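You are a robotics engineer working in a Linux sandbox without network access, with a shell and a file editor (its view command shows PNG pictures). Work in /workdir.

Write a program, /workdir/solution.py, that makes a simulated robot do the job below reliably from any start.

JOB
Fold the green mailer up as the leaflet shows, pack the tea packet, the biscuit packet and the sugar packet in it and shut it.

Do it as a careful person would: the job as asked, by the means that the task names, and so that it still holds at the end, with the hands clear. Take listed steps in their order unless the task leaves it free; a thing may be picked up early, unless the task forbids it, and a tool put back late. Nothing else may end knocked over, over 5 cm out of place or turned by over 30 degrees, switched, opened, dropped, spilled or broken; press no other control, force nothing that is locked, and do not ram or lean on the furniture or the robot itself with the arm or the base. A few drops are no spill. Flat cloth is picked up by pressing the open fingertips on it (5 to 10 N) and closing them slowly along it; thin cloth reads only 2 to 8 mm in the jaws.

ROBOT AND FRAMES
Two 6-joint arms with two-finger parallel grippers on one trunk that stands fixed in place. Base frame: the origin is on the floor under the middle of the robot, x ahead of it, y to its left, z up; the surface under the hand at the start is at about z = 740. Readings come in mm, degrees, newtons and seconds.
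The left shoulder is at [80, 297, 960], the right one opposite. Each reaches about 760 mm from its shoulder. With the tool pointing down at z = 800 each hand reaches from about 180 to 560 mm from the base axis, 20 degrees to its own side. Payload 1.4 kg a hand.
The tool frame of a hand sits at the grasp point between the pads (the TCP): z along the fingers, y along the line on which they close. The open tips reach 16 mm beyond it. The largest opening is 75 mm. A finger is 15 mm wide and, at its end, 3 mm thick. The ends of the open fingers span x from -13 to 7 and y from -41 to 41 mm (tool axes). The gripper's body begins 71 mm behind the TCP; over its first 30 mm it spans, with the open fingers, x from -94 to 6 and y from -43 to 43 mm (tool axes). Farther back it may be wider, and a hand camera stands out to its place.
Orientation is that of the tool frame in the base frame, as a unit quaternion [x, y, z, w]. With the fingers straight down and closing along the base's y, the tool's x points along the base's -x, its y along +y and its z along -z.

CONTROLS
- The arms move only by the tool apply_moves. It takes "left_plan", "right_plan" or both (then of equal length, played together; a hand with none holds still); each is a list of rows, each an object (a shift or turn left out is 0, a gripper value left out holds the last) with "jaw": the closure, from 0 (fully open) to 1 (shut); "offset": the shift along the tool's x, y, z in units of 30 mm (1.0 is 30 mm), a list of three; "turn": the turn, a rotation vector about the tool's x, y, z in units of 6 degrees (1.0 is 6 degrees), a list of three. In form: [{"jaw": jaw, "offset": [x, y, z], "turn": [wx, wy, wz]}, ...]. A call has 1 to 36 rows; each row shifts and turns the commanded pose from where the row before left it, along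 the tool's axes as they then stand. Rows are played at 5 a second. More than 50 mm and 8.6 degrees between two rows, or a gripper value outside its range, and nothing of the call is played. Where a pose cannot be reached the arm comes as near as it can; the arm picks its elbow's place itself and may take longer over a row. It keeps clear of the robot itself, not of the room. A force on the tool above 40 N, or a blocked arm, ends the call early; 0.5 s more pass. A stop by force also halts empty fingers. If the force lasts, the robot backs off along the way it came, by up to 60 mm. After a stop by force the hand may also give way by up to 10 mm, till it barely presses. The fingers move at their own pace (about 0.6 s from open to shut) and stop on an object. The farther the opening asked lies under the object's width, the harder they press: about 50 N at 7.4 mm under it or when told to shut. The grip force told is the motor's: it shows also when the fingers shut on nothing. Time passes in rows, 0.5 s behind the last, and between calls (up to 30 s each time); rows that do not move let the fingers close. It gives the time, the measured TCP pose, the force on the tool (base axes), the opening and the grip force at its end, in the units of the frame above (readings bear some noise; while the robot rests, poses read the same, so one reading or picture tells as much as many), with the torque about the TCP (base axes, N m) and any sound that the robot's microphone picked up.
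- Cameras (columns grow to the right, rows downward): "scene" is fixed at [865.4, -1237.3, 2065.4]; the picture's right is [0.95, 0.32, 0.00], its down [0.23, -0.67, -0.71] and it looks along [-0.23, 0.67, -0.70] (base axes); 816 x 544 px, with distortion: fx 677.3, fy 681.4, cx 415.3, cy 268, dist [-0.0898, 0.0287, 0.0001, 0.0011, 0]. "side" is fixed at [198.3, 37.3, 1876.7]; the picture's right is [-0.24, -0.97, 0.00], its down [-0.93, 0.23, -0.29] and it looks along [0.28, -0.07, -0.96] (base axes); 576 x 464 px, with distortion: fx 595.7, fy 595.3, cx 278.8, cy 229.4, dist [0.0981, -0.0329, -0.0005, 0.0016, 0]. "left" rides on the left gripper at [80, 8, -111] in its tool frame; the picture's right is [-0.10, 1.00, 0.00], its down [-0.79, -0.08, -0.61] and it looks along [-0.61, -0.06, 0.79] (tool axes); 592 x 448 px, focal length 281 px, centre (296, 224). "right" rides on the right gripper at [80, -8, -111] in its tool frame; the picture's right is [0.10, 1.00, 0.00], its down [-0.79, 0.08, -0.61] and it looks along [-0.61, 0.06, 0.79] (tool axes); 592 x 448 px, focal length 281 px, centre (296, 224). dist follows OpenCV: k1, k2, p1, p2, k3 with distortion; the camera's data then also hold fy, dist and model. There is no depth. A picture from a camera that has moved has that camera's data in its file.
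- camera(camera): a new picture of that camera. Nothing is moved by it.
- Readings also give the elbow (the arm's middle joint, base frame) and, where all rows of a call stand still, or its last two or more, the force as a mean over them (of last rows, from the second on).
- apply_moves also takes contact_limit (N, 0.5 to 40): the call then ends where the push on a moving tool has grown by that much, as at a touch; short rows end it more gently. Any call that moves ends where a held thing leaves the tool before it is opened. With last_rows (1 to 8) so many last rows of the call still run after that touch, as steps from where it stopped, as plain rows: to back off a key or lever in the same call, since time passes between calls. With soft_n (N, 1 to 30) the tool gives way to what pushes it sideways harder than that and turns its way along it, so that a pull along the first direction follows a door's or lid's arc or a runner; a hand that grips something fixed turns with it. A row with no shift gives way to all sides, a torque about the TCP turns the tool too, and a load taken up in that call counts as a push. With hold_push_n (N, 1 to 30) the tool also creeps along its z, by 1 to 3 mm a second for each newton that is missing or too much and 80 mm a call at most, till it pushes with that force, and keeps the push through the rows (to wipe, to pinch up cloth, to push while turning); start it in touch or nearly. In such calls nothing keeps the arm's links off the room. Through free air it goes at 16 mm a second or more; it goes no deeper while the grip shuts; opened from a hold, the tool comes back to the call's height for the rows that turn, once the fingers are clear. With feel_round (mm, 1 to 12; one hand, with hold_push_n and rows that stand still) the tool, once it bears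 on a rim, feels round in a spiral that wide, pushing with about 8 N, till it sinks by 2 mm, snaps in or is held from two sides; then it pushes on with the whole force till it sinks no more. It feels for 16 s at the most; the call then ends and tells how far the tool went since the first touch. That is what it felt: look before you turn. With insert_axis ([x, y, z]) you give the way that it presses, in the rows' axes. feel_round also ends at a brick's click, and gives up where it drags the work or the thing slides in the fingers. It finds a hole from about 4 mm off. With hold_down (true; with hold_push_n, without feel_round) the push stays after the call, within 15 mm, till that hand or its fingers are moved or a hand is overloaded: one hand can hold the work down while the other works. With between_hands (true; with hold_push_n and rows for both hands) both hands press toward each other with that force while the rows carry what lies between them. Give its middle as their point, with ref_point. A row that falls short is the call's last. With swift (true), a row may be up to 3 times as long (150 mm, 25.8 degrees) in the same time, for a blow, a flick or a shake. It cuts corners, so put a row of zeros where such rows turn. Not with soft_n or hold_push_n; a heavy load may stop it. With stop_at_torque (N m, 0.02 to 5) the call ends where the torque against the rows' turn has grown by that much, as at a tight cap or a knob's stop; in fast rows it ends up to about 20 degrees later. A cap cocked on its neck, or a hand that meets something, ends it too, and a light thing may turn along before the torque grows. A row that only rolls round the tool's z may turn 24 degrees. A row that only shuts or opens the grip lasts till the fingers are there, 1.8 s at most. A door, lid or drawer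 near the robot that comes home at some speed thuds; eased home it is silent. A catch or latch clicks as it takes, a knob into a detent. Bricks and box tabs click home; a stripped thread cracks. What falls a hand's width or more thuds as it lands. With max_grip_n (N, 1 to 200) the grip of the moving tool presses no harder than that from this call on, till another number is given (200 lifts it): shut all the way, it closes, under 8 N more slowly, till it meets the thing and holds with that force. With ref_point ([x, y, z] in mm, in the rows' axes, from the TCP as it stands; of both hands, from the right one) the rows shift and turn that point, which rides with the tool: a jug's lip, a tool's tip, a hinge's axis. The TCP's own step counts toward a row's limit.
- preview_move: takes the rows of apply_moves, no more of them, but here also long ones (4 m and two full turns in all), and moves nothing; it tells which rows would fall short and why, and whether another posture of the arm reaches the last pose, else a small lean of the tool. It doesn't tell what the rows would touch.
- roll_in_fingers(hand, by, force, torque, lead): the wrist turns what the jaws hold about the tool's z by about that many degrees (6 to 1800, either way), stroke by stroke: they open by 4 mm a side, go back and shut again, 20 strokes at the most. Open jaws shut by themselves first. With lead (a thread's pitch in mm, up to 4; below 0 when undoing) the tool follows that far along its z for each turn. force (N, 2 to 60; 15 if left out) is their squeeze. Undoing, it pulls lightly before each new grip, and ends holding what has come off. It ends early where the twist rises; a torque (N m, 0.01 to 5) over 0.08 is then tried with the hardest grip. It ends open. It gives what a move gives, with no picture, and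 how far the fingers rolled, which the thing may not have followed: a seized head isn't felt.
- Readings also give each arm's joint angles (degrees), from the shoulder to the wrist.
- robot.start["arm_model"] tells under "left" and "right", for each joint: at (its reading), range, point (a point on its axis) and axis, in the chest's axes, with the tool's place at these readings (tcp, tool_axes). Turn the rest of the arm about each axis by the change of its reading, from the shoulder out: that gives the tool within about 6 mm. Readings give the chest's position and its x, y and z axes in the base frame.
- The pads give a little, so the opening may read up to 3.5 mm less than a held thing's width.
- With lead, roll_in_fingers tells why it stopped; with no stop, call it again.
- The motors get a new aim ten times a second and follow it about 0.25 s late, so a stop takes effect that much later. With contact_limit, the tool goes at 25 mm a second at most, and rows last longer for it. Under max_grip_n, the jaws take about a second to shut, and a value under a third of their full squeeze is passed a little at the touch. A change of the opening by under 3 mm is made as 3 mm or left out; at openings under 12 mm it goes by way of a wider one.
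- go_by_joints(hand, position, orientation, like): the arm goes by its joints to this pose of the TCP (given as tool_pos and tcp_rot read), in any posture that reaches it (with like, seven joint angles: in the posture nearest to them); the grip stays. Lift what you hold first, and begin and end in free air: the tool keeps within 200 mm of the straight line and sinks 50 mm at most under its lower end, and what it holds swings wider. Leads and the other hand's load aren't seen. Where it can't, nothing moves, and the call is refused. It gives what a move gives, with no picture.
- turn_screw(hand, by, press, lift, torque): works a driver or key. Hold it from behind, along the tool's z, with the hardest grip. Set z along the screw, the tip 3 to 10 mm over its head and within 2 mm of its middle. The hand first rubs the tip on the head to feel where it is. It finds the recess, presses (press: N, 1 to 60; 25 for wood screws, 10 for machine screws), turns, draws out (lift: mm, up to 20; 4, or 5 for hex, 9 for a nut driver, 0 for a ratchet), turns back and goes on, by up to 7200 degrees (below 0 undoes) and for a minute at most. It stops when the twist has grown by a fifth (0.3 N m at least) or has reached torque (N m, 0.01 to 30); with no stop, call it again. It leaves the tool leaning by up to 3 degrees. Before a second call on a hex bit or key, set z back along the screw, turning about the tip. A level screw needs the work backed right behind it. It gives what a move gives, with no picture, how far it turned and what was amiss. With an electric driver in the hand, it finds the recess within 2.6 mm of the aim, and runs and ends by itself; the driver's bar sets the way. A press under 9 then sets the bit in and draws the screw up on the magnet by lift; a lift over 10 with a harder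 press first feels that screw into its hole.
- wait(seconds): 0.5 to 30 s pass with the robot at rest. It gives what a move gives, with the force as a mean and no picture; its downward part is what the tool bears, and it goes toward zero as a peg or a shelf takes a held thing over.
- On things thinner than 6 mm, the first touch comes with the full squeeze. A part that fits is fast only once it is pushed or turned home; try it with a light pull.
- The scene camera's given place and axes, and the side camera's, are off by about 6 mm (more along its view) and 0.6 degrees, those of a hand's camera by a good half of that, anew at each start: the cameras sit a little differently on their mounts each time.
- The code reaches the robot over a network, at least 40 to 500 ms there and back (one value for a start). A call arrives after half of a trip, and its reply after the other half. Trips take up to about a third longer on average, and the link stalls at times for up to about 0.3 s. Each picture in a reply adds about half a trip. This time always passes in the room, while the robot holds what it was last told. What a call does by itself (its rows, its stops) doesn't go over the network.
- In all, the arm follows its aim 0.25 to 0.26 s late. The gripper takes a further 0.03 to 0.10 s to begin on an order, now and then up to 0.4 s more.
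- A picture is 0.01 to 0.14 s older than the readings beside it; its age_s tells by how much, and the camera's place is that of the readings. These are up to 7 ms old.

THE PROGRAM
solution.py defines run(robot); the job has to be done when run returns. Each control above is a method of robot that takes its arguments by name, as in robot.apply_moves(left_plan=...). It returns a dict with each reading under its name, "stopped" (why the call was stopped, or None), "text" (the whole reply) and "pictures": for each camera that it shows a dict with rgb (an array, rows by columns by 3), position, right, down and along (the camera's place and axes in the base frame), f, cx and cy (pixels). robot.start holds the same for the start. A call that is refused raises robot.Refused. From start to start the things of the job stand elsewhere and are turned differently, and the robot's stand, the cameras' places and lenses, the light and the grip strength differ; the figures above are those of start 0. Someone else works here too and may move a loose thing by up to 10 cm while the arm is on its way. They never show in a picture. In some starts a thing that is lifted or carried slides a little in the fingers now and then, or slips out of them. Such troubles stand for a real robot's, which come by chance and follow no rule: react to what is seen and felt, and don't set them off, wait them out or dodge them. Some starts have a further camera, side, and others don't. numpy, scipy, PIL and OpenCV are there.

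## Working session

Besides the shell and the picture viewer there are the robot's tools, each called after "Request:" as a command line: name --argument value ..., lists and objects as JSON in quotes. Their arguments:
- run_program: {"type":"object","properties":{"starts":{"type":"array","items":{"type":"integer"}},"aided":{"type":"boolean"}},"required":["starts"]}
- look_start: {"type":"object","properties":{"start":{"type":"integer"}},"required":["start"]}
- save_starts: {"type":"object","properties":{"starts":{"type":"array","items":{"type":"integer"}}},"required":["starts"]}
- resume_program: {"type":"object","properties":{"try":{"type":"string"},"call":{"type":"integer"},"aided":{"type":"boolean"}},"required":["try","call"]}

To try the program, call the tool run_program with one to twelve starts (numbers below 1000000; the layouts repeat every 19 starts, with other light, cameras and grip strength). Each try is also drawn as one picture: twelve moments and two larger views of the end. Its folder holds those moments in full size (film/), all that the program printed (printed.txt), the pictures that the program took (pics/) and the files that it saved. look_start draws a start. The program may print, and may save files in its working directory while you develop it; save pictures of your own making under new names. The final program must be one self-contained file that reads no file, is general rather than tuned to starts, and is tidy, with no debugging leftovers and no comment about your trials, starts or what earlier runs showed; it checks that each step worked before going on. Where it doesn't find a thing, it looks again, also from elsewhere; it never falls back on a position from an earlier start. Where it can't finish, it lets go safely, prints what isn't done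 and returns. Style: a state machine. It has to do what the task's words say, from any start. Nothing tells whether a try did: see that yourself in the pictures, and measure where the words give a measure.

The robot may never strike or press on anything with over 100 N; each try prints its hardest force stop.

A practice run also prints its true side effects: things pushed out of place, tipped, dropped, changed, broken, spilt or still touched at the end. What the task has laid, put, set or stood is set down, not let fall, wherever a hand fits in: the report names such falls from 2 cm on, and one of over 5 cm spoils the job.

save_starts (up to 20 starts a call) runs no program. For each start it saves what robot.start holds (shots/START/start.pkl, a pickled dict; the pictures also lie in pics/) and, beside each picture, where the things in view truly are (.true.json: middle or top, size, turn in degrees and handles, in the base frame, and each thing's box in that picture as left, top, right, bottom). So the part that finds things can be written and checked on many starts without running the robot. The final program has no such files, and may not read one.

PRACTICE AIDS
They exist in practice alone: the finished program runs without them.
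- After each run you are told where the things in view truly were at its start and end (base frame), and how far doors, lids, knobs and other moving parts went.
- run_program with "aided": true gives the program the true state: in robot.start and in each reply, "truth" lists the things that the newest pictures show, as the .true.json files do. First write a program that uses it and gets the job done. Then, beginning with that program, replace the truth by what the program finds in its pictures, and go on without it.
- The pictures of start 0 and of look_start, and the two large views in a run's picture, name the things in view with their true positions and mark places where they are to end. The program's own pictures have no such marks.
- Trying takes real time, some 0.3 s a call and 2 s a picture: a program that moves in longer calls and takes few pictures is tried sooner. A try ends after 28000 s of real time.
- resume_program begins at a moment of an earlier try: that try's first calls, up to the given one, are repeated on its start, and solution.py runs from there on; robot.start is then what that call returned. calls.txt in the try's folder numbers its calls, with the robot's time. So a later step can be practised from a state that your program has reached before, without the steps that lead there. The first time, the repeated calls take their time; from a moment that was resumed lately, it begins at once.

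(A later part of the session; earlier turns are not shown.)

```bash
cd /workdir; cat src/c_motion.py src/d_packets.py
```

```text
# ---------------------------------------------------------------- moving the arms

class Halt(Exception):
    """A motion ended early, or a check within a step failed."""


class GiveUp(Exception):
    """The job cannot be finished."""


class Arm:
    """Turns true fingertip aims into commands, allowing for joint offsets, sag, softness and friction."""

    def __init__(self, hand, readings):
        self.hand = hand
        self.errors, self.lead = np.zeros(len(ARM_SPREAD)), np.zeros(6)
        self.read(readings)
        self.sent = Aim(*self.reported, self.w, NONE)
        self.goal = self.here()

    def read(self, readings):
        self.q = np.delete(np.array(readings[f'{self.hand}_joint angles'], float), 2)
        self.w = readings[f'{self.hand}_grip_width']
        self.reported = (np.array(readings[f'{self.hand}_tool_pos'], float),
                         Rotation.from_quat(readings[f'{self.hand}_tcp_rot']).as_matrix())

    def here(self, force=NONE):
        return Aim(*true_chain(self.hand, self.q, self.errors, force)[:2], self.w, force)

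    def plan(self, aim):
        """The joint readings at which the fingertips are at the aim, and the torques that its force takes."""
        q = inverse(self.hand, aim.p - self.errors[BASE], aim.R)[0]
        chain = forward(self.hand, q)
        torque = moments(chain, fingertip(chain), aim.force)
        return q - self.errors[JOINTS] + FLEX * (torque - arm_weight(chain)), torque

    def friction(self, q, torque, lead):
        weight = arm_weight(forward(self.hand, q))
        return lead * (STICK + RUB * np.abs(weight - torque)) + [0, 0.2 - 0.03 * weight[1], -0.1, 0, 0, 0]

    def commands(self, start, path):
        result = []
        last, load = self.plan(start)
        if not start.force.any():
            last = self.q
        for k, aim in enumerate(path):
            q, torque = self.plan(aim)
            change = q - last + 0.1 * GIVE * (torque - load)
            moves = np.abs(change) > 0.08
            self.lead = np.where(moves, np.sign(change), self.lead)
            rows = [q + GIVE * torque + DRAG * (q - last)]
            if k == 0:
                rows.insert(0, np.where(moves, last, q) + GIVE * load)
            if k == len(path) - 1:
                rows.append(q + GIVE * torque)
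            extra = self.friction(q, torque, self.lead)
            result += [Aim(*forward(self.hand, np.clip(row + extra, LOWEST + 0.5, HIGHEST - 0.5))[:2], aim.w, aim.force)
                       for row in rows]
            last, load = np.where(moves, q, last), np.where(moves, torque, load)
        return result

    def nudge(self):
        """A command that takes up what is left between the fingertips and their goal."""
        missing = self.plan(self.goal)[0] - self.q
        command = inverse(self.hand, self.sent.p, self.sent.R)[0]
        moves = np.abs(missing) > 0.12
        turns = moves & (np.sign(missing) != self.lead)
        full = np.abs(self.friction(self.q, 0, np.sign(missing)))
        reverse = self.q + missing + np.sign(missing) * np.clip(np.abs(command - self.q), 0.6 * full, full)
        self.lead = np.where(moves, np.sign(missing), self.lead)
        chain = forward(self.hand, np.where(turns, reverse, command + moves * missing))
        return self.sent._replace(p=chain.p, R=chain.R)


def between(a, b, step, turn):
    """Aims from a (left out) to b, at most step mm, turn degrees and 6 N apart."""
    count = int(np.ceil(max(norm(fingertip(b) - fingertip(a)) / step, norm(turn_between(a.R, b.R)) / turn,
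                            norm(b.force - a.force) / 6, 1)))
    return [blend(a, b, (k + 1) / count) for k in range(count)]


def row(a, b):
    return {'offset': (a.R.T @ (b.p - a.p) / 30).tolist(), 'turn': (turn_between(a.R, b.R) / 6).tolist(),
            'jaw': float(np.clip(1 - b.w / 75, 0, 1))}


class Body:
    """Both arms."""

    def __init__(self, robot):
        self.robot = robot
        self.arm = {hand: Arm(hand, robot.start) for hand in HANDS}
        self.clicks = 0

    def take(self, reply):
        self.clicks += reply['text'].count('click')
        for arm in self.arm.values():
            arm.read(reply)
        return reply

    def goal(self, hand):
        return self.arm[hand].goal

    def wait(self, seconds):
        self.take(self.robot.wait(seconds=seconds))

    def go(self, hand, way, **settings):
        self.move({hand: way}, **settings)

    def move(self, ways, step=25, turn=6, hold=0, again=1, **options):
        """Takes each hand through its aims. After a stop by force it goes on once more, then raises Halt."""
        paths, commands = {}, {}
        for hand, way in ways.items():
            arm = self.arm[hand]
            aims = [arm.goal] + ([way] if isinstance(way, Aim) else way)
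            paths[hand] = [aim for a, b in zip(aims, aims[1:]) for aim in between(a, b, step, turn)]
            commands[hand] = arm.commands(arm.goal, paths[hand])
            arm.goal = aims[-1]
        why = self.play(commands, hold, options)
        if not why:
            return
        held = {hand: self.goal(hand) for hand in HANDS if hand not in ways}
        self.regain(HANDS)
        if not again or not ('passed its limit' in why or 'left the tool' in why):
            raise Halt(why)
        if held:
            self.move(held, again=0)
        rest = {hand: path[np.argmin([norm(aim.p - self.goal(hand).p) for aim in path]):] for hand, path in paths.items()}
        self.move(rest, step, turn, hold, again - 1, **options)

    def play(self, commands, hold=0, options=None):
        """Sends commanded poses as rows. Gives the reason if they were cut short."""
        poses = {hand: [self.arm[hand].sent] for hand in commands}
        for k in range(max(map(len, commands.values())) + hold):
            pairs = {hand: (poses[hand][-1], aims[min(k, len(aims) - 1)]) for hand, aims in commands.items()}
            count = int(np.ceil(max(max(norm(b.p - a.p) / 48, norm(turn_between(a.R, b.R)) / 8.4, 1)
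                                    for a, b in pairs.values())))
            for hand, (a, b) in pairs.items():
                poses[hand] += [blend(a, b, (i + 1) / count) for i in range(count)]
        for first in range(0, max(map(len, poses.values())) - 1, 36):
            part = {hand: aims[first:first + 37] for hand, aims in poses.items()}
            plans = {f'{hand}_plan': list(map(row, aims, aims[1:])) for hand, aims in part.items()}
            reply = self.take(self.robot.apply_moves(**plans, **(options or {})))
            for hand, aims in part.items():
                self.arm[hand].sent = aims[-1]
            if reply['stopped'] or 'hand out of reach' in reply['text']:
                return reply['stopped'] or 'a pose was out of reach'
        return None

    def regain(self, hands):
        """After a stop the commanded pose is unknown: sets it anew to where each hand stands."""
        for hand in hands:
            arm = self.arm[hand]
            p, axes = arm.reported
            try:
                self.take(self.robot.go_by_joints(hand=hand, position=(p + 4 * UP).tolist(),
                                                  orientation=Rotation.from_matrix(axes).as_quat().tolist()))
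                p = p + 4 * UP
            except self.robot.Refused:
                pass
            arm.sent = Aim(p, axes, arm.sent.w, NONE)
            arm.goal, arm.lead = arm.here()._replace(w=arm.sent.w), np.zeros(6)

    def miss(self, hand):
        """From the fingertips' goal to where they are."""
        arm = self.arm[hand]
        return fingertip(arm.here(arm.goal.force)) - fingertip(arm.goal)

    def settle(self, hand, within=2.0, most=20):
        for _ in range(3):
            if not within < norm(self.miss(hand)) < most:
                break
            if self.play({hand: [self.arm[hand].nudge()]}):
                self.regain(HANDS)
                raise Halt('a hand met something')

    def grip(self, hand, opening, force=200):
        """Sets the opening, waits for the fingers, and gives the opening that they reached."""
        self.go(hand, self.goal(hand)._replace(w=opening), max_grip_n=force)
        for _ in range(4):
            before = self.arm[hand].w
            self.wait(0.5)
            if abs(self.arm[hand].w - before) < 0.5:
                break
        return self.arm[hand].w

    def rise(self, hand, height):
        """Takes the force off and lifts the fingertips straight up to this height over the table."""
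        goal = self.goal(hand)
        self.go(hand, [raised(goal, 0), raised(goal, max(0, TABLE + height - fingertip(goal)[2]))], step=30)

    def sweep(self, hand, ways, step=12, share=0.8):
        """Pushes along ways while the other hand, which holds the mailer, pushes against that."""
        other = OTHER[hand]
        hold = self.goal(other)
        for way in ways:
            count = max(1, int(sum(np.ceil(norm(b.p - a.p) / step) for a, b in zip([self.goal(hand)] + way, way))))
            forces = np.linspace(self.goal(other).force, hold.force * UP - share * way[-1].force * [1, 1, 0], count + 1)
            self.move({hand: way, other: [hold._replace(force=force) for force in forces[1:]]}, step=step)


# ---------------------------------------------------------------- finding a way through free air

# Balls (x, y, z, radius) in the tool frame that cover a finger of the shut hand, and the hand's body and camera.
FINGER_BALLS = np.array([(1, 1, 12, 5), (-6, 3, -4, 10), (-14, 6, -22, 16), (-10, 10, -45, 17), (-42, 10, -47, 17),
                         (-76, 10, -54, 17)], float)
BODY_BALLS = np.array([(x, y, -80, 27) for x in (-72, -44, -16) for y in (-23, 23)] +
                      [(-44, 0, -125, 31), (-44, 0, -165, 31), (86, 0, -120, 33), (35, 0, -132, 18)], float)
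BERTH = 22


def from_trunk(points):
    beyond = points[:, ::2] - [153, 870]
    return norm(beyond.clip(0)) + beyond.max(1).clip(None, 0)


def balls(hand, aim):
    """The centres and radii of balls that cover the hand and forearm, and the degrees left to a joint's limit."""
    q, margin = inverse(hand, aim.p, aim.R)
    chain = forward(hand, q)
    elbow, bend, centre = chain.pivots[2:5]
    finger = FINGER_BALLS + [0, aim.w / 2, 0, 0]
    held = np.vstack([finger, finger * [1, -1, 1, 1], BODY_BALLS])
    arm = np.vstack([np.linspace(elbow, bend, 6)[2:], centre + np.outer((0, 35, 70), SIDE[hand] * chain.axes[4])])
    return np.vstack([aim.p + held[:, :3] @ aim.R.T, arm]), np.r_[held[:, 3], 30, 30, 30, 45, 36, 36, 36], margin


def drawn_back(aim, distance):
    return aim._replace(p=aim.p - distance * aim.R[:, 2], force=NONE)


def route(hand, start, goal, shape, others):
    """Aims that lead from start to goal round the mailer, the trunk and the other hand's places."""
    rivals = [balls(OTHER[hand], aim)[:2] for aim in others]

    def length(a, b):
        return norm(b.p - a.p)

    def cost(a, b):
        total = length(a, b)
        for aim in between(a, b, 14, 10) if a is not b else ():
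            centres, radii, margin = balls(hand, aim)
            gaps = [shape.distance(centres), centres[:, 2] - TABLE - 8, from_trunk(centres) + 8]
            gaps += [(norm(centres[:, None] - places) - sizes).min(1) - 15 for places, sizes in rivals]
            total += ((BERTH - np.r_[(gaps - radii).min(1), 3 * margin]).clip(0) ** 3).sum() / BERTH
        return total

    def stops(aim):
        shifts = [(0, 0, 60), (0, 0, 120), (-60, 0, 60), (-90, 0, 130), (0, 100, 10), (-40, 100, 70), (0, 160, 90)]
        return ([aim, drawn_back(aim, 70), raised(drawn_back(aim, 110), 40)] +
                [aim._replace(p=aim.p + np.array(shift) * [1, SIDE[hand], 1]) for shift in shifts])

    halfway = forward(hand, (inverse(hand, start.p, start.R)[0] + inverse(hand, goal.p, goal.R)[0]) / 2)
    halfway = [raised(Aim(halfway.p, halfway.R, goal.w, NONE), height) for height in (0, 50)]
    exits = [(cost(start, a), a) for a in stops(start) + halfway]
    entries = [(cost(b, goal), b) for b in stops(goal) + halfway]
    best, way = np.inf, None
    for ends, a, b in sorted(((out + back, a, b) for out, a in exits for back, b in entries),
                             key=lambda option: option[0] + length(*option[1:])):
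        if ends + length(a, b) >= best:
            break
        total = ends + cost(a, b)
        if total < best:
            best, way = total, [a] * (a is not start) + [b] * (b is not goal and b is not a) + [goal]
    return way


# ---------------------------------------------------------------- looking

LOOKS = (((190, 320, 200), (30, -40, -60)), ((170, 340, 230), (25, -50, -50)), ((250, 340, 250), (10, -90, 0)))
REST = (330, 290, 190), (15, 0, -60)
SURVEY = (((350, 230, 280), (25, -90, 0), 75), ((350, 210, 240), (15, -45, -50), 75), ((150, 260, 290), (30, -90, -50), 75),
          ((330, 430, 230), (25, -90, 0), 75))
CALIBRATION = (((210, 280, 200), (60, -20, -140)), ((160, 400, 90), (50, -90, -40)), ((70, 450, 120), (15, -40, -50)),
               ((140, 440, 120), (15, 10, 10)), ((170, 290, 120), (40, -40, 40)), ((240, 490, 150), (55, -30, 40)),
               ((60, 400, 90), (60, 10, 0)))


def either(name, low, high):
    """The angles that a crease may have, as choices for the tracker."""
    return [{name: angle} for angle in range(low, high + 1, 4)]


class Job(Body):
    """The arms together with what is known of the things on the table."""

    def __init__(self, robot):
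        super().__init__(robot)
        self.tracker = Tracker()
        self.packets = {}
        self.packed = []
        self.expected, self.choices = {}, None
        self.tries = {}

    @property
    def box(self):
        return on_table(*self.tracker.box.origin[:2], self.tracker.box.yaw)

    def angle(self, name):
        return self.tracker.angles[name]

    def attempt(self, what, limit):
        self.tries[what] = self.tries.get(what, 0) + 1
        if self.tries[what] > limit:
            raise GiveUp(f'could not {what}')

    def expect(self, angles=None, *choices):
        """Notes what the coming step should do to the creases, and what else it may do; a look follows the step."""
        self.expected, self.choices = angles or {}, choices

    def fly(self, goals, **settings):
        """Takes the force off, and each hand through free air to its goal."""
        shape, ways = Shape(self.tracker.box or ROOM, self.tracker.angles), {}
        for hand, goal in goals.items():
            start, other = raised(self.goal(hand), 0), self.goal(OTHER[hand])
            ways[hand] = ([start] * bool(self.goal(hand).force.any()) +
                          route(hand, start, goal, shape, [goals.get(OTHER[hand], other)]))
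        self.move(ways, step=40, turn=8, **settings)

    def make_room(self, hand):
        """Takes the other hand out of this hand's way."""
        self.fly({OTHER[hand]: ROOM.aim(OTHER[hand], *REST)})

    def view(self, camera):
        picture = self.robot.camera(camera=camera)['pictures'][camera]
        return self.tracker.place(View(picture, camera, self.arm[camera].w) if camera in HANDS else View(picture))

    def views_from(self, pose, hands=HANDS):
        self.fly({hand: ROOM.aim(hand, *pose) for hand in hands}, hold=2)
        return [self.view(hand) for hand in hands]

    def calibrate(self, views):
        self.tracker.calibrate(views)
        for arm, errors in zip(self.arm.values(), self.tracker.errors):
            arm.errors = errors
            arm.goal = arm.here()._replace(w=arm.goal.w)

    def look(self):
        """Finds the mailer and its creases anew with both hand cameras."""
        self.tracker.angles.update(self.expected)
        for pose in LOOKS:
            views = self.views_from(pose)
            self.tracker.follow(views, self.choices)
            if self.tracker.confirmed > 0.5:
                self.choices = None
                return views
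        raise GiveUp('the mailer is not in a shape that can be recognised')


# ---------------------------------------------------------------- handling packets

GRASP_TILT = 27
Grasp = namedtuple('Grasp', 'hand yaw tilt lean room merit')


def leaning(tilt, back):
    """Tool axes that close along X, with the hand leaning back toward the robot and out to its own side."""
    return rx(back) @ tool(tilt, 0, -90)


def ease(hand, aims):
    """The least room that these aims leave: degrees to a joint's limit, or mm to the table or the robot's trunk."""
    centres, radii = np.vstack([aim.p + BODY_BALLS[:, :3] @ aim.R.T for aim in aims]), np.tile(BODY_BALLS[:, 3], len(aims))
    gaps = np.minimum(centres[:, 2] - TABLE, from_trunk(centres))
    return min(min(inverse(hand, aim.p, aim.R)[1] for aim in aims), (gaps - radii).min() - 8)


def grasp_at(name, centre, yaw, tilt, lean):
    """The aim that straddles a packet across its width."""
    axes, opening = rz(yaw) @ rx(lean) @ ry(tilt) @ np.diag([1.0, -1, -1]), min(75, PACKETS[name][1] + 22)
    tip = np.array([*centre[:2], centre[2] - PACKETS[name][2] / 2 + 2 + clearance(axes, opening)])
    return Aim(tip - axes @ TIP, axes, opening, NONE)


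def grasp_room(hand, aim):
    return ease(hand, [aim, raised(aim, 28), drawn_back(raised(aim, 10), 85)])


def grasps(name, packet, tilts=(GRASP_TILT,), leans=(0,)):
    """The grasps that are within easy reach, the easiest first."""
    options = []
    for hand in HANDS:
        for style in corners((packet.yaw, packet.yaw + 180), tilts, leans):
            room = grasp_room(hand, grasp_at(name, packet.centre, *style))
            merit = min(room, 15) - 0.1 * abs(style[1]) - 0.6 * abs(style[2]) + 0.02 * SIDE[hand] * packet.centre[1]
            if room > 3:
                options.append(Grasp(hand, *style, room, merit))
    return sorted(options, key=lambda grasp: -grasp.merit)


def note_packets(job, views, names):
    """Notes where these packets lie on the table, each from the nearest camera that shows it."""
    for name in names:
        job.packets.pop(name, None)
        found = [(norm(packet.centre - view.eye) * (1 + packet.misfit), packet) for view in views
                 for packet in [find_packet(view, name)] if packet]
        if found:
            job.packets[name] = min(found, key=lambda pair: pair[0])[1]


def seek_packets(job, names):
    """Looks over the table for these packets, from one place after another."""
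    for pose in SURVEY + CALIBRATION[:1]:
        note_packets(job, job.views_from(pose), names)
        names = [name for name in names if name not in job.packets]
        if not names:
            return
    note_packets(job, [job.view(camera) for camera in job.robot.start['pictures'] if camera not in HANDS], names)
    if any(name not in job.packets for name in names):
        raise GiveUp(f'cannot find the {names[0]} packet')


def pick(job, name, grasp):
    """Takes a packet after a look from just above it. Gives its grasp, or None if the packet was not there."""
    hand, known = grasp.hand, job.packets[name]
    above = drawn_back(raised(grasp_at(name, known.centre, *grasp[1:4]), 10), 85)
    job.fly({hand: above, OTHER[hand]: ROOM.aim(OTHER[hand], *REST)}, hold=2)
    note_packets(job, [job.view(hand)], [name])
    packet = job.packets.get(name)
    if not packet or norm(packet.centre - known.centre) > 20 or abs(wrap(packet.yaw - known.yaw, 180)) > 12:
        return None
    del job.packets[name]
    grasp = grasp._replace(yaw=grasp.yaw + wrap(packet.yaw - grasp.yaw, 180))
    aim = grasp_at(name, packet.centre, *grasp[1:4])
    job.go(hand, [drawn_back(raised(aim, 25), 10), raised(aim, 25)])
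    job.settle(hand)
    job.go(hand, aim, step=10, hold=1)
    if job.miss(hand)[2] < 8 and abs(job.grip(hand, 0, 20) - PACKETS[name][1]) < 6:
        return grasp
    job.grip(hand, 75)
    job.rise(hand, 50)
    return None


def hook(job, name, spot):
    """Draws a packet that is too far away for a grasp toward a spot, with the shut fingertips behind it."""
    packet = job.packets.pop(name)
    hand = L if packet.centre[1] > 0 else R
    pull = spot - packet.centre
    way = pull / norm(pull)
    behind = packet.centre - way * (28 - ((packet_corners(name, NONE, packet.yaw)) @ way).min())
    out = behind - shoulder(hand)
    options = []
    for tilt, roll in corners((15, 30, 42), (0, -45, 45, -90, 90), (0,))[:, :2]:
        axes = tool(tilt, np.degrees(np.arctan2(-out[1], -out[0])), roll)
        start = Aim(np.array([*behind[:2], TABLE + 5 + clearance(axes)]) - axes @ TIP, axes, 0, NONE)
        aims = [raised(start, 60), start, start._replace(p=start.p + way * min(norm(pull) + 25, 130))]
        options.append((min(ease(hand, aims), 10) - 0.05 * tilt, aims))
    above, start, end = max(options, key=lambda option: option[0])[1]
    job.fly({hand: above})
    job.go(hand, [start, end], step=12)
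    job.go(hand, [end._replace(p=end.p - 15 * way), raised(end._replace(p=end.p - 15 * way), 60)])


def parked(name, packet):
    """Whether a packet lies out of the way of the folding, and can be taken for packing."""
    x, y = packet.centre[:2]
    return (y > 425 or y < -385) and x > 300 and any(grasp.room > 6 for grasp in grasps(name, packet))


def parking_spots(job, name):
    """The freest spots beside the working area, each with its merit."""
    here = job.packets[name].centre
    others = [packet.centre[:2] for other, packet in job.packets.items() if other != name]
    mailer = Shape(job.box, job.tracker.angles)
    spots = corners(range(390, 520, 30), (450, 490, 530) if here[1] > 0 else (-410, -450), (here[2],))

    def merit(spot):
        gap = min([mailer.distance(spot[None])[0] + 30] + [norm((spot[:2] - other) * [0.85, 1]) for other in others])
        return min(gap, 100) - 0.03 * norm(spot - here) - 0.05 * abs(spot[1])

    return sorted(((merit(spot), spot) for spot in spots), key=lambda pair: -pair[0])[:4]


def park(job, name):
    """Carries a packet low over the table to a free spot, and lays it about lengthwise away from the robot."""
    packet, spots, options = job.packets[name], parking_spots(job, name), []
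    for grasp in grasps(name, packet, range(-40, 41, 10), (0, -8, 8))[:24]:
        start = raised(grasp_at(name, packet.centre, *grasp[1:4]), 26)
        for merit, spot in spots:
            for yaw in (0, 180, 30, -30, 150, 210, 60, -60, 120, 240):
                end = grasp_at(name, spot, yaw, grasp.tilt, grasp.lean)
                if grasp_room(grasp.hand, end) > 4 and ease(grasp.hand, between(start, raised(end, 26), 999, 30)) > 4:
                    options.append((merit + 0.3 * grasp.merit - 0.1 * abs(wrap(yaw, 180)), grasp, end))
    if not options:
        return hook(job, name, spots[0][1])
    grasp, end = max(options, key=lambda option: option[0])[1:]
    if not pick(job, name, grasp):
        return None
    hand, held = grasp.hand, end._replace(w=0)
    job.go(hand, [raised(job.goal(hand), 26), raised(held, 26), raised(held, 10), held], step=30, turn=8, again=0)
    job.grip(hand, end.w)
    job.go(hand, [raised(end, 25), drawn_back(raised(end, 10), 85)], step=40, hold=2)
    return note_packets(job, [job.view(hand)], [name])


def pack(job, name, grasp):
    """Lays a packet on the middle of the floor, or on the packets that are there."""
    if not pick(job, name, grasp):
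        return
    hand = grasp.hand
    box, level = job.box, CARD + sum(PACKETS[other][2] for other in job.packed)
    attitude, opening = leaning(0, GRASP_TILT), PACKETS[name][1] + 10

    def at(x, y, z, opening=0):
        return box.aim(hand, (x, y, z + 2 + clearance(attitude)), attitude, opening)

    job.move({hand: [raised(job.goal(hand), 20), at(300, 0, 30), at(190, -10, 92), at(60, -5, 92), at(0, 3, 90)]},
             step=30, turn=8, again=0)
    job.settle(hand)
    job.view(hand)
    job.move({hand: [at(0, 3, level + 12), at(0, 3, level - 1)]}, step=9, hold=1, again=0)
    job.grip(hand, opening)
    job.go(hand, [at(0, 0, 100, opening), at(0, -25, 140, opening)], step=30, hold=2)
    job.view(hand)
    job.packed.append(name)
```

```bash
cd /workdir; cat src/e_folding.py
```

```text
# ---------------------------------------------------------------- folding

def on(panel, xyz, angles):
    """A point of a panel and the panel's axes, in the mailer's frame."""
    frame = fold(angles)[panel]
    return frame.to_room(xyz), frame.axes


def against(box, hand, panel, xy, angles, attitude, force, opening=0, finger=0, gap=0):
    """The aim at which the fingers push on a panel's outer face."""
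    point, axes = on(panel, (*xy, 0), angles)
    inward = axes[:, 2]
    point = point - inward * (clearance(attitude, opening, finger, inward) + gap)
    return box.aim(hand, point, attitude, opening, force * inward, finger)


def in_room(box, hand, *attitude):
    """An attitude that is given for a mailer standing square to the robot, in this mailer's frame."""
    return rz(SIDE[hand] * (box.yaw + 90)) @ tool(*attitude)


def press(job, hand, xy, attitude, force, above=40, nearer=0):
    """Holds the card down with the shut fingertips, which come from above and from nearer to the front."""
    def at(height, push=0, nearer=0):
        return job.box.aim(hand, (xy[0], xy[1] - nearer, CARD + clearance(attitude) + height), attitude, 0, -push * UP)

    job.fly({hand: at(above, 0, nearer)})
    job.go(hand, [at(20, 0, nearer)] * (above > 40) + [at(6), at(-2)], step=15)
    job.go(hand, at(0, force))


def touched(job, hand, finger=0):
    """Where a fingertip is, in the mailer's frame."""
    arm = job.arm[hand]
    return job.box.tip_of(hand, arm.here(arm.goal.force), finger)


def drag_blank(job, middle, turn, force=7):
    """Slides and turns the flat blank under the fingertips of both hands."""
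    start = job.box.to_room([0, 40, 0])

    def at(hand, share, z, push=0):
        spin = turn * (share - 0.5)
        return Frame(start + (middle - start) * share, ROOM.axes).aim(
            hand, (105 * cs(spin), -105 * SIDE[hand] * sn(spin), z + 2), (30, -50, -45), 0, -push * UP)

    def stroke(hand):
        aims = [at(hand, share, CARD, force) for share in np.linspace(0, 1, 9)]
        return aims[:1] + [b._replace(force=b.force + 0.6 * force * (b.p - a.p) / max(norm(b.p - a.p), 1.2))
                           for a, b in zip(aims, aims[1:])]

    job.fly({hand: at(hand, 0, 60) for hand in HANDS})
    job.move({hand: [at(hand, 0, 10), at(hand, 0, 1)] for hand in HANDS}, step=12)
    job.move({hand: stroke(hand) for hand in HANDS}, step=12, hold=1)
    for hand in HANDS:
        job.settle(hand, 5, 40)
    job.tracker.box = Frame(middle - rz(job.box.yaw + turn) @ [0, 40, 0], rz(job.box.yaw + turn))


def pry_ear(job, radius=54, push=12):
    """Lifts the right front ear by pushing on its cut edge, so that a finger can get under the blank."""
    box, attitude, opening, y = job.box, leaning(10, 4), 40, -92
    holder, z = in_room(box, L, 25, -14, -20), clearance(attitude, opening, -1)

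    def at(x, z, force=NONE):
        return box.aim(R, (x, y, z), attitude, opening, force, -1)

    job.fly({L: box.aim(L, (55, y, 60), holder), R: at(156, 60)})
    press(job, L, (55, y), holder, 22)
    job.go(R, [at(156, z + height) for height in (12, 8, 4, 0)] + [at(156, z, -3 * UP)], step=15)
    z, hold = touched(job, R, -1)[2], job.goal(L)
    job.go(R, at(144, z, (-2, 0, -3)), step=5)
    job.move({R: at(144, z, (-push, 0, -3)), L: hold._replace(force=hold.force + box.axes @ [0.4 * push, 0, 0])})
    crease, angle, lift = touched(job, R, -1)[0] - radius, 0, 1.0
    for _ in range(10):
        turn = ry(-angle - 12)
        job.go(R, at(crease + radius * turn[0, 0], z + radius * turn[2, 0], turn @ [-push, 0, lift]), step=5)
        tip = touched(job, R, -1)
        reached = np.degrees(np.arctan2(tip[2] - z, tip[0] - crease))
        angle, lift = max(angle, reached), lift + 0.8 * (reached < angle + 6)
        if angle > 55:
            break
    job.move({R: [raised(job.goal(R), 0), at(crease + radius + 5, radius + 20)], L: hold})


def break_front_crease(job):
    """Takes the raised ear between the fingers and lifts the front wall by it."""
    box, fork = job.box, (62, -75, -90)

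    def under(x, y, z, force=NONE):
        return box.aim(R, (x, y, z), fork, 60, force, -1)

    def at(angle, opening=0, force=0):
        point, axes = on('right front ear', (121, -100, 1.5), {'front': angle})
        return box.aim(R, point, rx(28 - angle) @ tool(*fork), opening, force * axes[:, 2])

    z = clearance(fork, 60, -1)
    job.fly({R: under(140, -142, 60)})
    press(job, L, (15, 0), (25, -10, 10), 19)
    job.go(R, under(140, -140, z + 10), step=35)
    job.go(R, [under(140, -139, z + 5), under(140, -138, z), under(140, -138, z - 2, -2 * UP)])
    z = touched(job, R, -1)[2] + 2
    job.go(R, [under(140, -138, z), under(132, -108, z), under(123, -108, z + 1)], step=6)
    job.go(R, at(28, 20), step=5)
    if job.grip(R, 0) < 1:
        raise Halt('the fingers missed the ear')
    job.go(R, [at(angle, 0, 4) for angle in (36, 48, 62)], step=6, turn=4, hold=3)
    job.go(R, [at(45), at(30)], step=6, turn=4)
    job.grip(R, 26)
    job.go(R, drawn_back(job.goal(R), 55))


def break_back_crease(job, x=55):
    """Swings the floor up about the back crease while the back wall is held down, then sets the floor down again."""
    box, front, fork = job.box, job.angle('front'), (62, -75, -90)

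    def on_wall(angle, y, depth=0, bend=0):
        point, axes = on('front', (x, y, depth), {'front': front + bend})
        return rx(-angle) @ (point - [0, 59, 1.5]) + [0, 59, 1.5], rx(-angle) @ axes[:, 2]

    def lift(angle, force, y=-95, attitude=fork, opening=62):
        point, inward = on_wall(angle, y, 0, 2 * force)
        return box.aim(R, point - inward * clearance(attitude, opening, -1, inward), attitude, opening, force * inward, -1)

    def straddle(angle, opening):
        attitude = np.clip(105 - angle - front, 25, 62), *fork[1:]
        point = on_wall(angle, -98, 1.5)[0]
        return box.aim(R, (*point[:2], max(point[2], clearance(attitude, opening) + 8)), attitude, opening)

    outside = lift(0, 0)._replace(p=lift(0, 0).p + box.axes @ [0, -60, -2])
    job.fly({R: raised(outside, 50)})
    press(job, L, (30, 104), (50, 45, -60), 15)
    job.go(R, outside)
    job.settle(R, 3)
    job.go(R, raised(lift(0, 0), -2), step=12)
    job.go(R, [lift(5, 1), lift(15, 2), lift(25, 2.5)] + [lift(angle, 2.7) for angle in (40, 55, 70, 85, 100, 110, 117)],
           step=14)
    job.wait(8)
    job.go(R, [lift(105, 1), lift(90, 0), lift(76, 0), lift(72, 0, -88, (25, *fork[1:]), 72)], step=15)
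    job.go(R, [straddle(70, 72), straddle(62, 34)], step=12, hold=2)
    job.go(L, [raised(job.goal(L), 0), box.aim(L, (120, 130, 50), (50, 40, -60)),
               box.aim(L, (230, 130, 100), (45, 20, -70))])
    job.go(R, [straddle(angle, 30) for angle in (50, 38, 26, 14, 3)], step=12)
    job.go(R, drawn_back(straddle(3, 30), 60))


def bend_back_wall(job):
    """Bends the back wall far over the floor, so that it springs back to about upright."""
    box, holder, start = job.box, (52, -60, -90), job.angle('back') - 8
    pusher = in_room(box, L, 58, 1, -138)

    def at(angle, force, x=55):
        attitude = in_room(box, L, np.interp(angle, (90, 150), (58, 48)), 1, -138)
        aim = against(box, L, 'lid', (x, 143), {'back': angle, 'lid': min(0, (142 - angle) * 1.8)}, attitude, 0)
        return aim._replace(force=box.axes @ rx(angle)[:, 2] * force)

    job.fly({R: box.aim(R, (20, -70, 70), holder), L: box.aim(L, (195, 150, 80), in_room(box, L, 55, -8, -125))})
    press(job, R, (0, -31), holder, 13, above=25)
    job.go(L, [box.aim(L, (130, 142, 66), pusher), at(start - 3, 0, 75), at(start, 0)], step=15)
    for angles in ((55, 70, 85, 100, 115), (130, 140), (150, 158), (164, 170)):
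        job.go(L, [at(angle, np.interp(angle, (45, 130, 142, 170), (0, 5.5, 6, 10))) for angle in angles if angle > start],
               step=10)
    job.wait(15)
    job.go(L, [at(*way) for way in ((155, 6), (140, 3.5), (120, 1.5), (100, 0), (80, 0))], step=15)
    job.go(L, [box.aim(L, (175, 115, 95), pusher), box.aim(L, (225, 50, 110), (35, 0, -60))])


def bend_front_wall(job):
    """Bends the front wall far over the floor, so that it springs back to about upright."""
    box, attitude, holder, start = job.box, (55, -75, -90), (35, -12, 0), job.angle('front') - 6

    def at(angle, force=None, y=-119):
        force = np.clip((angle - 38) / 10.5, 0, 7.5) + max(0, angle - 146) / 5 if force is None else force
        return against(box, R, 'front', (15, y), {'front': angle}, attitude, force)

    outside = against(box, R, 'front', (30, -150), {'front': min(start, 28)}, attitude, 0)
    job.fly({R: raised(outside, 70)})
    press(job, L, (15, 24), holder, 14, nearer=22)
    job.go(R, [outside, at(start, 0)], step=15)
    job.sweep(R, [[at(angle) for angle in angles if angle > start]
                  for angles in ((32, 45, 60, 75, 90), (105, 120), (132, 146), (152,)) if angles[-1] > start])
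    job.wait(25)
    job.sweep(R, [[at(*way) for way in ((130, 3), (110, 1), (90, 0), (72, 0))]], step=15)
    job.go(L, [raised(job.goal(L), 0)] + [box.aim(L, place, holder) for place in ((15, 0, 25), (30, -5, 70))])


def on_front_wall(job, hand, x, height, tilt):
    """Gives a function for aims at which the fingers straddle the front wall."""
    def at(box=job.box, opening=0, lift=0, down=0, angle=job.angle('front')):
        point = on('front', (x, -59 - height, 1.5), {'front': angle})[0]
        return box.aim(hand, point + lift * UP, tool(tilt, 0, 0), opening, -down * UP)

    return at


def take_wall(job, hand, at, force, opening=40):
    """Straddles a wall from above and grips it."""
    job.fly({hand: at(opening=opening, lift=75)})
    job.settle(hand, 3)
    job.go(hand, at(opening=opening), step=15, hold=1)
    if job.miss(hand)[2] > 12 or job.grip(hand, 0, force) < 1:
        raise Halt('the fingers missed the wall')


def let_go(job, hand, opening=34):
    job.go(hand, raised(job.goal(hand), 0))
    job.grip(hand, opening)
    job.rise(hand, 95)


def slide_box(job, place):
    """Slides the mailer by its front wall."""
    box, at = job.box, on_front_wall(job, R, 35, 47, 0)
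    job.make_room(R)
    take_wall(job, R, at, 20, 44)
    turn = wrap(place.yaw - box.yaw)
    job.go(R, [at(Frame(box.origin + (place.origin - box.origin) * share, rz(turn * share) @ box.axes))
               for share in np.linspace(0, 1, 7)[1:]], step=10, turn=4, hold=2)
    job.tracker.box = place
    let_go(job, R, 30)


EAR_ATTITUDES = {'front': np.array([(0, 45, -45, -120), (30, 45, -30, -120), (60, 45, -15, -120)]),
                 'back': np.array([(0, 48, -12, -85), (30, 50, -12, -90), (60, 55, -15, -90), (90, 60, -30, -90),
                                   (120, 65, -30, -90)])}


def look_up(table, key):
    return np.array([np.interp(key, table[:, 0], column) for column in table.T[1:]])


def bend_ear(job, hand, wall, start, top=135):
    """Bends an ear well past square with the shut fingertips, while the other hand holds the floor down."""
    box, table, along = job.box, EAR_ATTITUDES[wall], -1 if wall == 'front' else 1

    def at(angle, force, gap=0, x=131):
        angles = {wall: np.interp(angle, (10, 75), (job.angle(wall), 93)), f'right {wall} ear': angle}
        aim = against(box, hand, f'right {wall} ear', (x, 81 * along), angles, look_up(table, angle), force, gap=gap)
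        return aim._replace(force=aim.force - force * np.interp(angle, (70, 130), (0, 0.9)) * UP)

    outside = at(min(start, 40), 0, 10, 165)
    job.fly({hand: outside})
    job.settle(hand, 3)
    job.go(hand, at(min(start, 40), 0, 10))
    job.settle(hand)
    job.sweep(hand, [[at(angle, 0.3 + angle / 42) for angle in angles if angle >= min(start, 40)]
                     for angles in ((0, 15, 30, 45), (60, 75, 90), (105, 120, top))], step=10)
    job.wait(5)
    job.sweep(hand, [[at(120, 1.5), at(105, 0.5), at(85, 0), at(65, 0), at(65, 0, 20)]], step=15)
    job.go(hand, box.aim(hand, (165, 25 * along, 95), look_up(table, 70)), step=30)
    job.tracker.angles[f'{hand} {wall} ear'] = 80


# Outer wall's angle, bend of rim and inner wall together, hand's tilt, opening, push, and distance from the rim.
SIDE_WAY = np.array([(20, 8, 55, 0, 1, 45), (28, 12, 55, 30, 1.2, 45), (38, 15, 55, 64, 1.2, 45),
                     (52, 18, 52, 64, 1.2, 45), (66, 22, 45, 64, 1.5, 45), (80, 28, 38, 64, 2, 45),
                     (90, 40, 30, 64, 3.2, 45), (90, 52, 25, 64, 3, 45), (90, 68, 20, 64, 3, 38),
                     (90, 85, 16, 64, 3, 32), (90, 105, 14, 64, 3, 35), (90, 120, 10, 64, 3, 40),
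                     (90, 135, 5, 64, 3, 47), (90, 150, 0, 56, 3, 52)])


def side_angles(hand, outer, bend, rim_share=0.5):
    return {f'{hand} outer': outer, f'{hand} rim': bend * rim_share, f'{hand} inner': bend * (1 - rim_share)}


def side_aim(box, hand, outer, bend, tilt, opening, push, distance, gap=0):
    """The aim at which the upper finger pushes the inner wall up, over and down into the box."""
    aim = against(box, hand, 'right inner', (173 + distance, 6), side_angles(R, outer, bend),
                  leaning(tilt, np.interp(outer, (20, 60), (18, 34))), push, opening, 1, gap)
    if bend <= 60:
        return aim._replace(force=aim.force - 0.4 * push * UP)
    force = -np.interp(bend, (60, 105, 135, 178), (2.5, 2, 3, 4)), 0, -np.interp(bend, (60, 90, 135, 178), (2, 4, 4.5, 3))
    return aim._replace(force=box.aim(hand, NONE, (0, 0, 0), force=force).force)


def hold_for_side(job, holder, first):
    """Grips the front wall, or the holder's own side wall once that is built. Gives the function for its aims."""
    def on_side(box=job.box, opening=0, lift=0, down=0, angle=None):
        return box.aim(holder, (90, -5, 42 + lift), leaning(0, 22), opening, -down * UP)

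    at = on_front_wall(job, holder, 45, 42, 36) if first else on_side
    take_wall(job, holder, at, 40, 44 if first else 40)
    return at


def raise_side(job, hand, first):
    """Tips the mailer, gets the fingers under the flat side wall and bends that up against the ears."""
    box, holder, attitude = job.box, OTHER[hand], leaning(55, 18)
    job.fly({hand: box.aim(hand, (285, 6, 90), attitude)})
    hold = hold_for_side(job, holder, first)

    def tipped(share):
        flip = -SIDE[holder]
        turn, corner = rx(-5 * share * first) @ ry(flip * (10 if first else 12) * share), np.array([93 * flip, 59, 0])
        return hold(Frame(box.to_room(corner - turn @ corner), box.axes @ turn), angle=89)

    job.go(holder, [tipped(0), tipped(0.5), tipped(1)], step=10, turn=3)
    job.go(hand, [box.aim(hand, (x, 6, z), attitude) for x, z in ((280, 28), (255, 25), (212, 25))], step=15)
    job.go(holder, [tipped(0.5), tipped(0), hold(down=16 if first else 8, angle=89)], step=10, turn=3)
    rising = [side_aim(box, hand, *way) for way in SIDE_WAY[:6]]
    job.sweep(hand, [rising[:3], rising[3:]], step=7)
    job.sweep(hand, [[side_aim(box, hand, 90, 28, 34, 64, 2.5, 45)]])
    job.wait(5)
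    job.sweep(hand, [[raised(aim, 0) for aim in rising[:1:-1]] + [side_aim(box, hand, 38, 15, 55, 64, 0, 90, 10)]])
    let_go(job, holder, 36)


def right_back_wall(job, hand, force=10):
    """Brings the back wall upright by pressing on its ear and drawing that forward."""
    box = job.box

    def at(y, z, force=NONE):
        return box.aim(hand, (72, y, z), (60, -5, -8), 60, force)

    job.fly({hand: at(2, 100)})
    job.go(hand, at(8, 86), step=12)
    job.settle(hand)
    job.go(hand, [at(8, 70), at(8, 70, -force * UP)], step=8)
    job.go(hand, at(-5, 68, (0, -2, -force)), step=3, hold=2)
    job.go(hand, [at(-5, 69), at(-5, 92)])


def roll_side(job, hand, first, outer):
    """Rolls the inner wall over the ears and down, and squeezes and presses it till its tabs click."""
    box, holder = job.box, OTHER[hand]
    ways = SIDE_WAY[2:][SIDE_WAY[2:, 0] >= min(outer - 12, 80)]
    job.fly({hand: side_aim(box, hand, 38, 15, 55, 64, 0, 110, -30)})
    hold = hold_for_side(job, holder, first)
    job.go(holder, hold(down=16 if first else 8, angle=88))
    job.go(hand, [side_aim(box, hand, 38, 15, 55, 64, 0, 90, 15), side_aim(box, hand, *ways[0, :4], 0, 45, 15)], step=20)
    aims = [side_aim(box, hand, *way) for way in ways]
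    job.sweep(hand, [aims[:-8], aims[-8:-6]], step=7)
    job.sweep(hand, [aims[-6:-4], aims[-4:-2], aims[-2:]], step=7, share=0.5)
    job.go(hand, [box.aim(hand, (90, 8, z), leaning(0, 34), opening, (-2, 0, -4)) for z, opening in ((28, 44), (25, 30))],
           step=4, hold=2)
    job.go(holder, raised(job.goal(holder), 0))
    job.grip(holder, 36)
    job.clicks = 0
    job.grip(hand, 0, 30)
    job.rise(holder, 95)
    job.make_room(hand)
    seat_side(job, hand)


def seat_side(job, hand):
    """With the fingers loosely round a side wall, presses on its rim with the palm."""
    def at(force, y=0):
        return job.box.aim(hand, (90, 8 + y, 21), leaning(0, 34), 0, (0, 0.1 * force, -force))

    job.grip(hand, 0, 4)
    for force in (22, 28, 31, 33, 33, 35):
        job.go(hand, [at(force), at(force, 2), at(force, -2), at(force)], hold=2)
        if job.clicks >= 2 and force >= 28:
            break
    job.grip(hand, 30)
    job.go(hand, at(0)._replace(w=30))
    job.rise(hand, 95)


# The wing's angle, the hand's tilt, the opening and the push.
WING_WAY = ((0, 58, 0, 0.5), (10, 58, 0, 2), (24, 58, 0, 3.6), (42, 60, 0, 3.4), (60, 62, 0, 3), (77, 64, 40, 2.8),
            (93, 66, 68, 2.6), (108, 68, 68, 2.6), (124, 70, 62, 2.4), (138, 70, 48, 2))


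def bend_wing(job, hand, start, top=162):
    """Pushes a wing round, then pinches it against the lid, so that it springs back to just past square."""
    box, holder, lid, back = job.box, OTHER[hand], job.angle('lid'), job.angle('back')

    def at(angle, tilt, opening, push, gap=0, x=None):
        angles = {'back': np.interp(angle, (0, 10), (back, 90.5)), 'right wing': angle,
                  'lid': np.interp(angle, (0, 24, 45, 60, 95, 140), (lid, max(9, lid + 7), 8, 6, 2, -2))}
        xy = x or np.interp(angle, (24, 60), (134, 129)), np.interp(angle, (24, 60), (189, 196))
        return against(box, hand, 'right wing', xy, angles, (tilt, 0, 0), push, opening, 1, gap)

    def pinch(x, angle):
        gap = (82 - x) * sn(angle) / -cs(angle)
        return box.aim(hand, on('lid', (x, 196, 1.5 + gap / 2), {'back': 90, 'lid': -2})[0], (70, 0, 0), 3 + gap)

    job.fly({hand: box.aim(hand, (200, 70, 170), (50, 0, 0))})
    hold = on_front_wall(job, holder, 40, 50, 38)
    take_wall(job, holder, hold, 50, 32)
    job.go(holder, hold(down=14))
    job.go(hand, [at(0, 58, 0, 0, 14, 175), at(0, 58, 0, 0, 14)])
    job.settle(hand, 3)
    job.sweep(hand, [[at(*way) for way in WING_WAY[i:j]] for i, j in ((0, 3), (3, 4), (4, 5), (5, 7), (7, 10))], step=9)
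    job.go(hand, [pinch(44, 142), pinch(41, 150), pinch(40, top)], step=3, hold=3)
    job.wait(3)
    job.go(hand, [pinch(41, 148), at(135, 70, 52, 0.8), at(120, 70, 66, 0.3), at(100, 68, 68, 0), at(85, 66, 68, 0),
                  at(85, 66, 68, 0, 50)], step=12)
    let_go(job, holder, 32)


def bend_tuck(job, start, top=94):
    """Grips the tuck from the side and turns it about its crease."""
    box, lid, back, tilt = job.box, job.angle('lid'), job.angle('back'), 60

    def at(angle, lid, opening=0, distance=38, out=0, push=0, shear=0):
        angles = {'back': back, 'lid': lid, 'tuck': angle}
        point = on('tuck', (50 + out * sn(tilt), 246.5 + distance + out * cs(tilt), 1.5), angles)[0]
        return box.aim(R, point, rx(max(5, back + lid + angle - 90)) @ tool(tilt, 0, 0), opening,
                       rx(back + lid) @ [0, -push, -shear])

    job.make_room(R)
    job.fly({R: at(start, lid, 50, 20, 55)})
    job.settle(R, 3)
    job.go(R, at(start, lid, 50), step=15, hold=1)
    job.go(R, at(start, lid + 4, 20))
    if job.grip(R, 0, 40) < 1:
        raise Halt('the fingers missed the tuck')
    job.go(R, [at(angle, np.interp(angle, (0, 24, 50, 94), (lid + 5, 10, 4, -9)), push=5,
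                  shear=np.interp(angle, (0, 24, 88), (0, 0.5, 0.8)))
               for angle in (3, 9, 16, 24, 36, 48, 60, 72, 83, top) if angle > start], step=10, turn=4)
    job.wait(20)
    job.go(R, [at(*angles, push=2) for angles in ((80, -5), (66, -3), (54, -2))])
    job.grip(R, 30)
    job.go(R, at(54, -2, 30, out=60), step=20)


def shut_lid(job, tuck, lid, x=10):
    """Folds the tuck in with one finger, lowers the lid with the other till the tuck has entered, and presses it shut."""
    box, back = job.box, 90.5

    def on_tuck(lid, angle, lean, opening, force, gap=0):
        attitude = rx(lean) @ tool(np.interp(angle, (55, 100), (54, 45)), 0, 0)
        aim = against(box, R, 'tuck', (x, 292.5), {'back': back, 'lid': lid, 'tuck': angle}, attitude, 0, opening, 1, gap)
        return aim._replace(force=-force * UP)

    def on_lid(lid, opening=None, lean=None, push=None):
        angles = {'back': back, 'lid': lid, 'tuck': 111}
        point, axes = on('lid', (x, 214.5, 0), angles)
        span = point - on('tuck', (x, 292.5, 0), angles)[0]
        attitude = (rx(lean or np.degrees(np.arctan2(span[2], span[1]))) @ tool(np.interp(lid, (8, 40), (45, 38)), 0, 0))
        opening = opening or norm(span) + 2
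        force = axes @ [0, -np.interp(lid, (25, 45, 65), (4.5, 2.5, 1)), np.interp(lid, (8, 22, 35), (0.5, 2, 1.3))]
        return box.aim(R, point - axes[:, 2] * clearance(attitude, opening, -1, axes[:, 2]), attitude, opening,
                       force if push is None else -push * UP, -1)

    job.make_room(R)
    above = on_tuck(lid, tuck, 8, 72, 0, 20)
    job.fly({R: above._replace(p=above.p + box.axes @ [110, 0, 0])})
    job.go(R, above, step=30, max_grip_n=10)
    job.settle(R, 3)
    job.go(R, on_tuck(lid, tuck, 8, 72, 0))
    job.go(R, [on_tuck(lid + 5, tuck + 4, 6, 72, 1), on_tuck(lid + 10, tuck + 12, 3, 72, 2)], step=6)
    job.go(R, [on_tuck(lid + 12, 76, 0, 72, 2.6), on_tuck(lid + 10, 88, -4, 66, 3)], step=6)
    job.go(R, on_tuck(lid + 8, 100, -8, 57, 3.2), step=6)
    job.go(R, on_lid(lid + 8), step=5, hold=2)
    for angles in ((16, 24), (32, 40), (48, 56), (65,)):
        job.go(R, [on_lid(angle) for angle in angles], step=7, turn=4)
    job.go(R, [on_lid(67, 50, 32, 1.5), on_lid(70, 60, 15, 2)], step=6)
    job.go(R, [on_lid(angle, 70, 12, push) for angle, push in ((76, 2), (83, 3), (90, 4), (90, 10))], step=6)
    job.wait(30)
    job.rise(R, 150)
```

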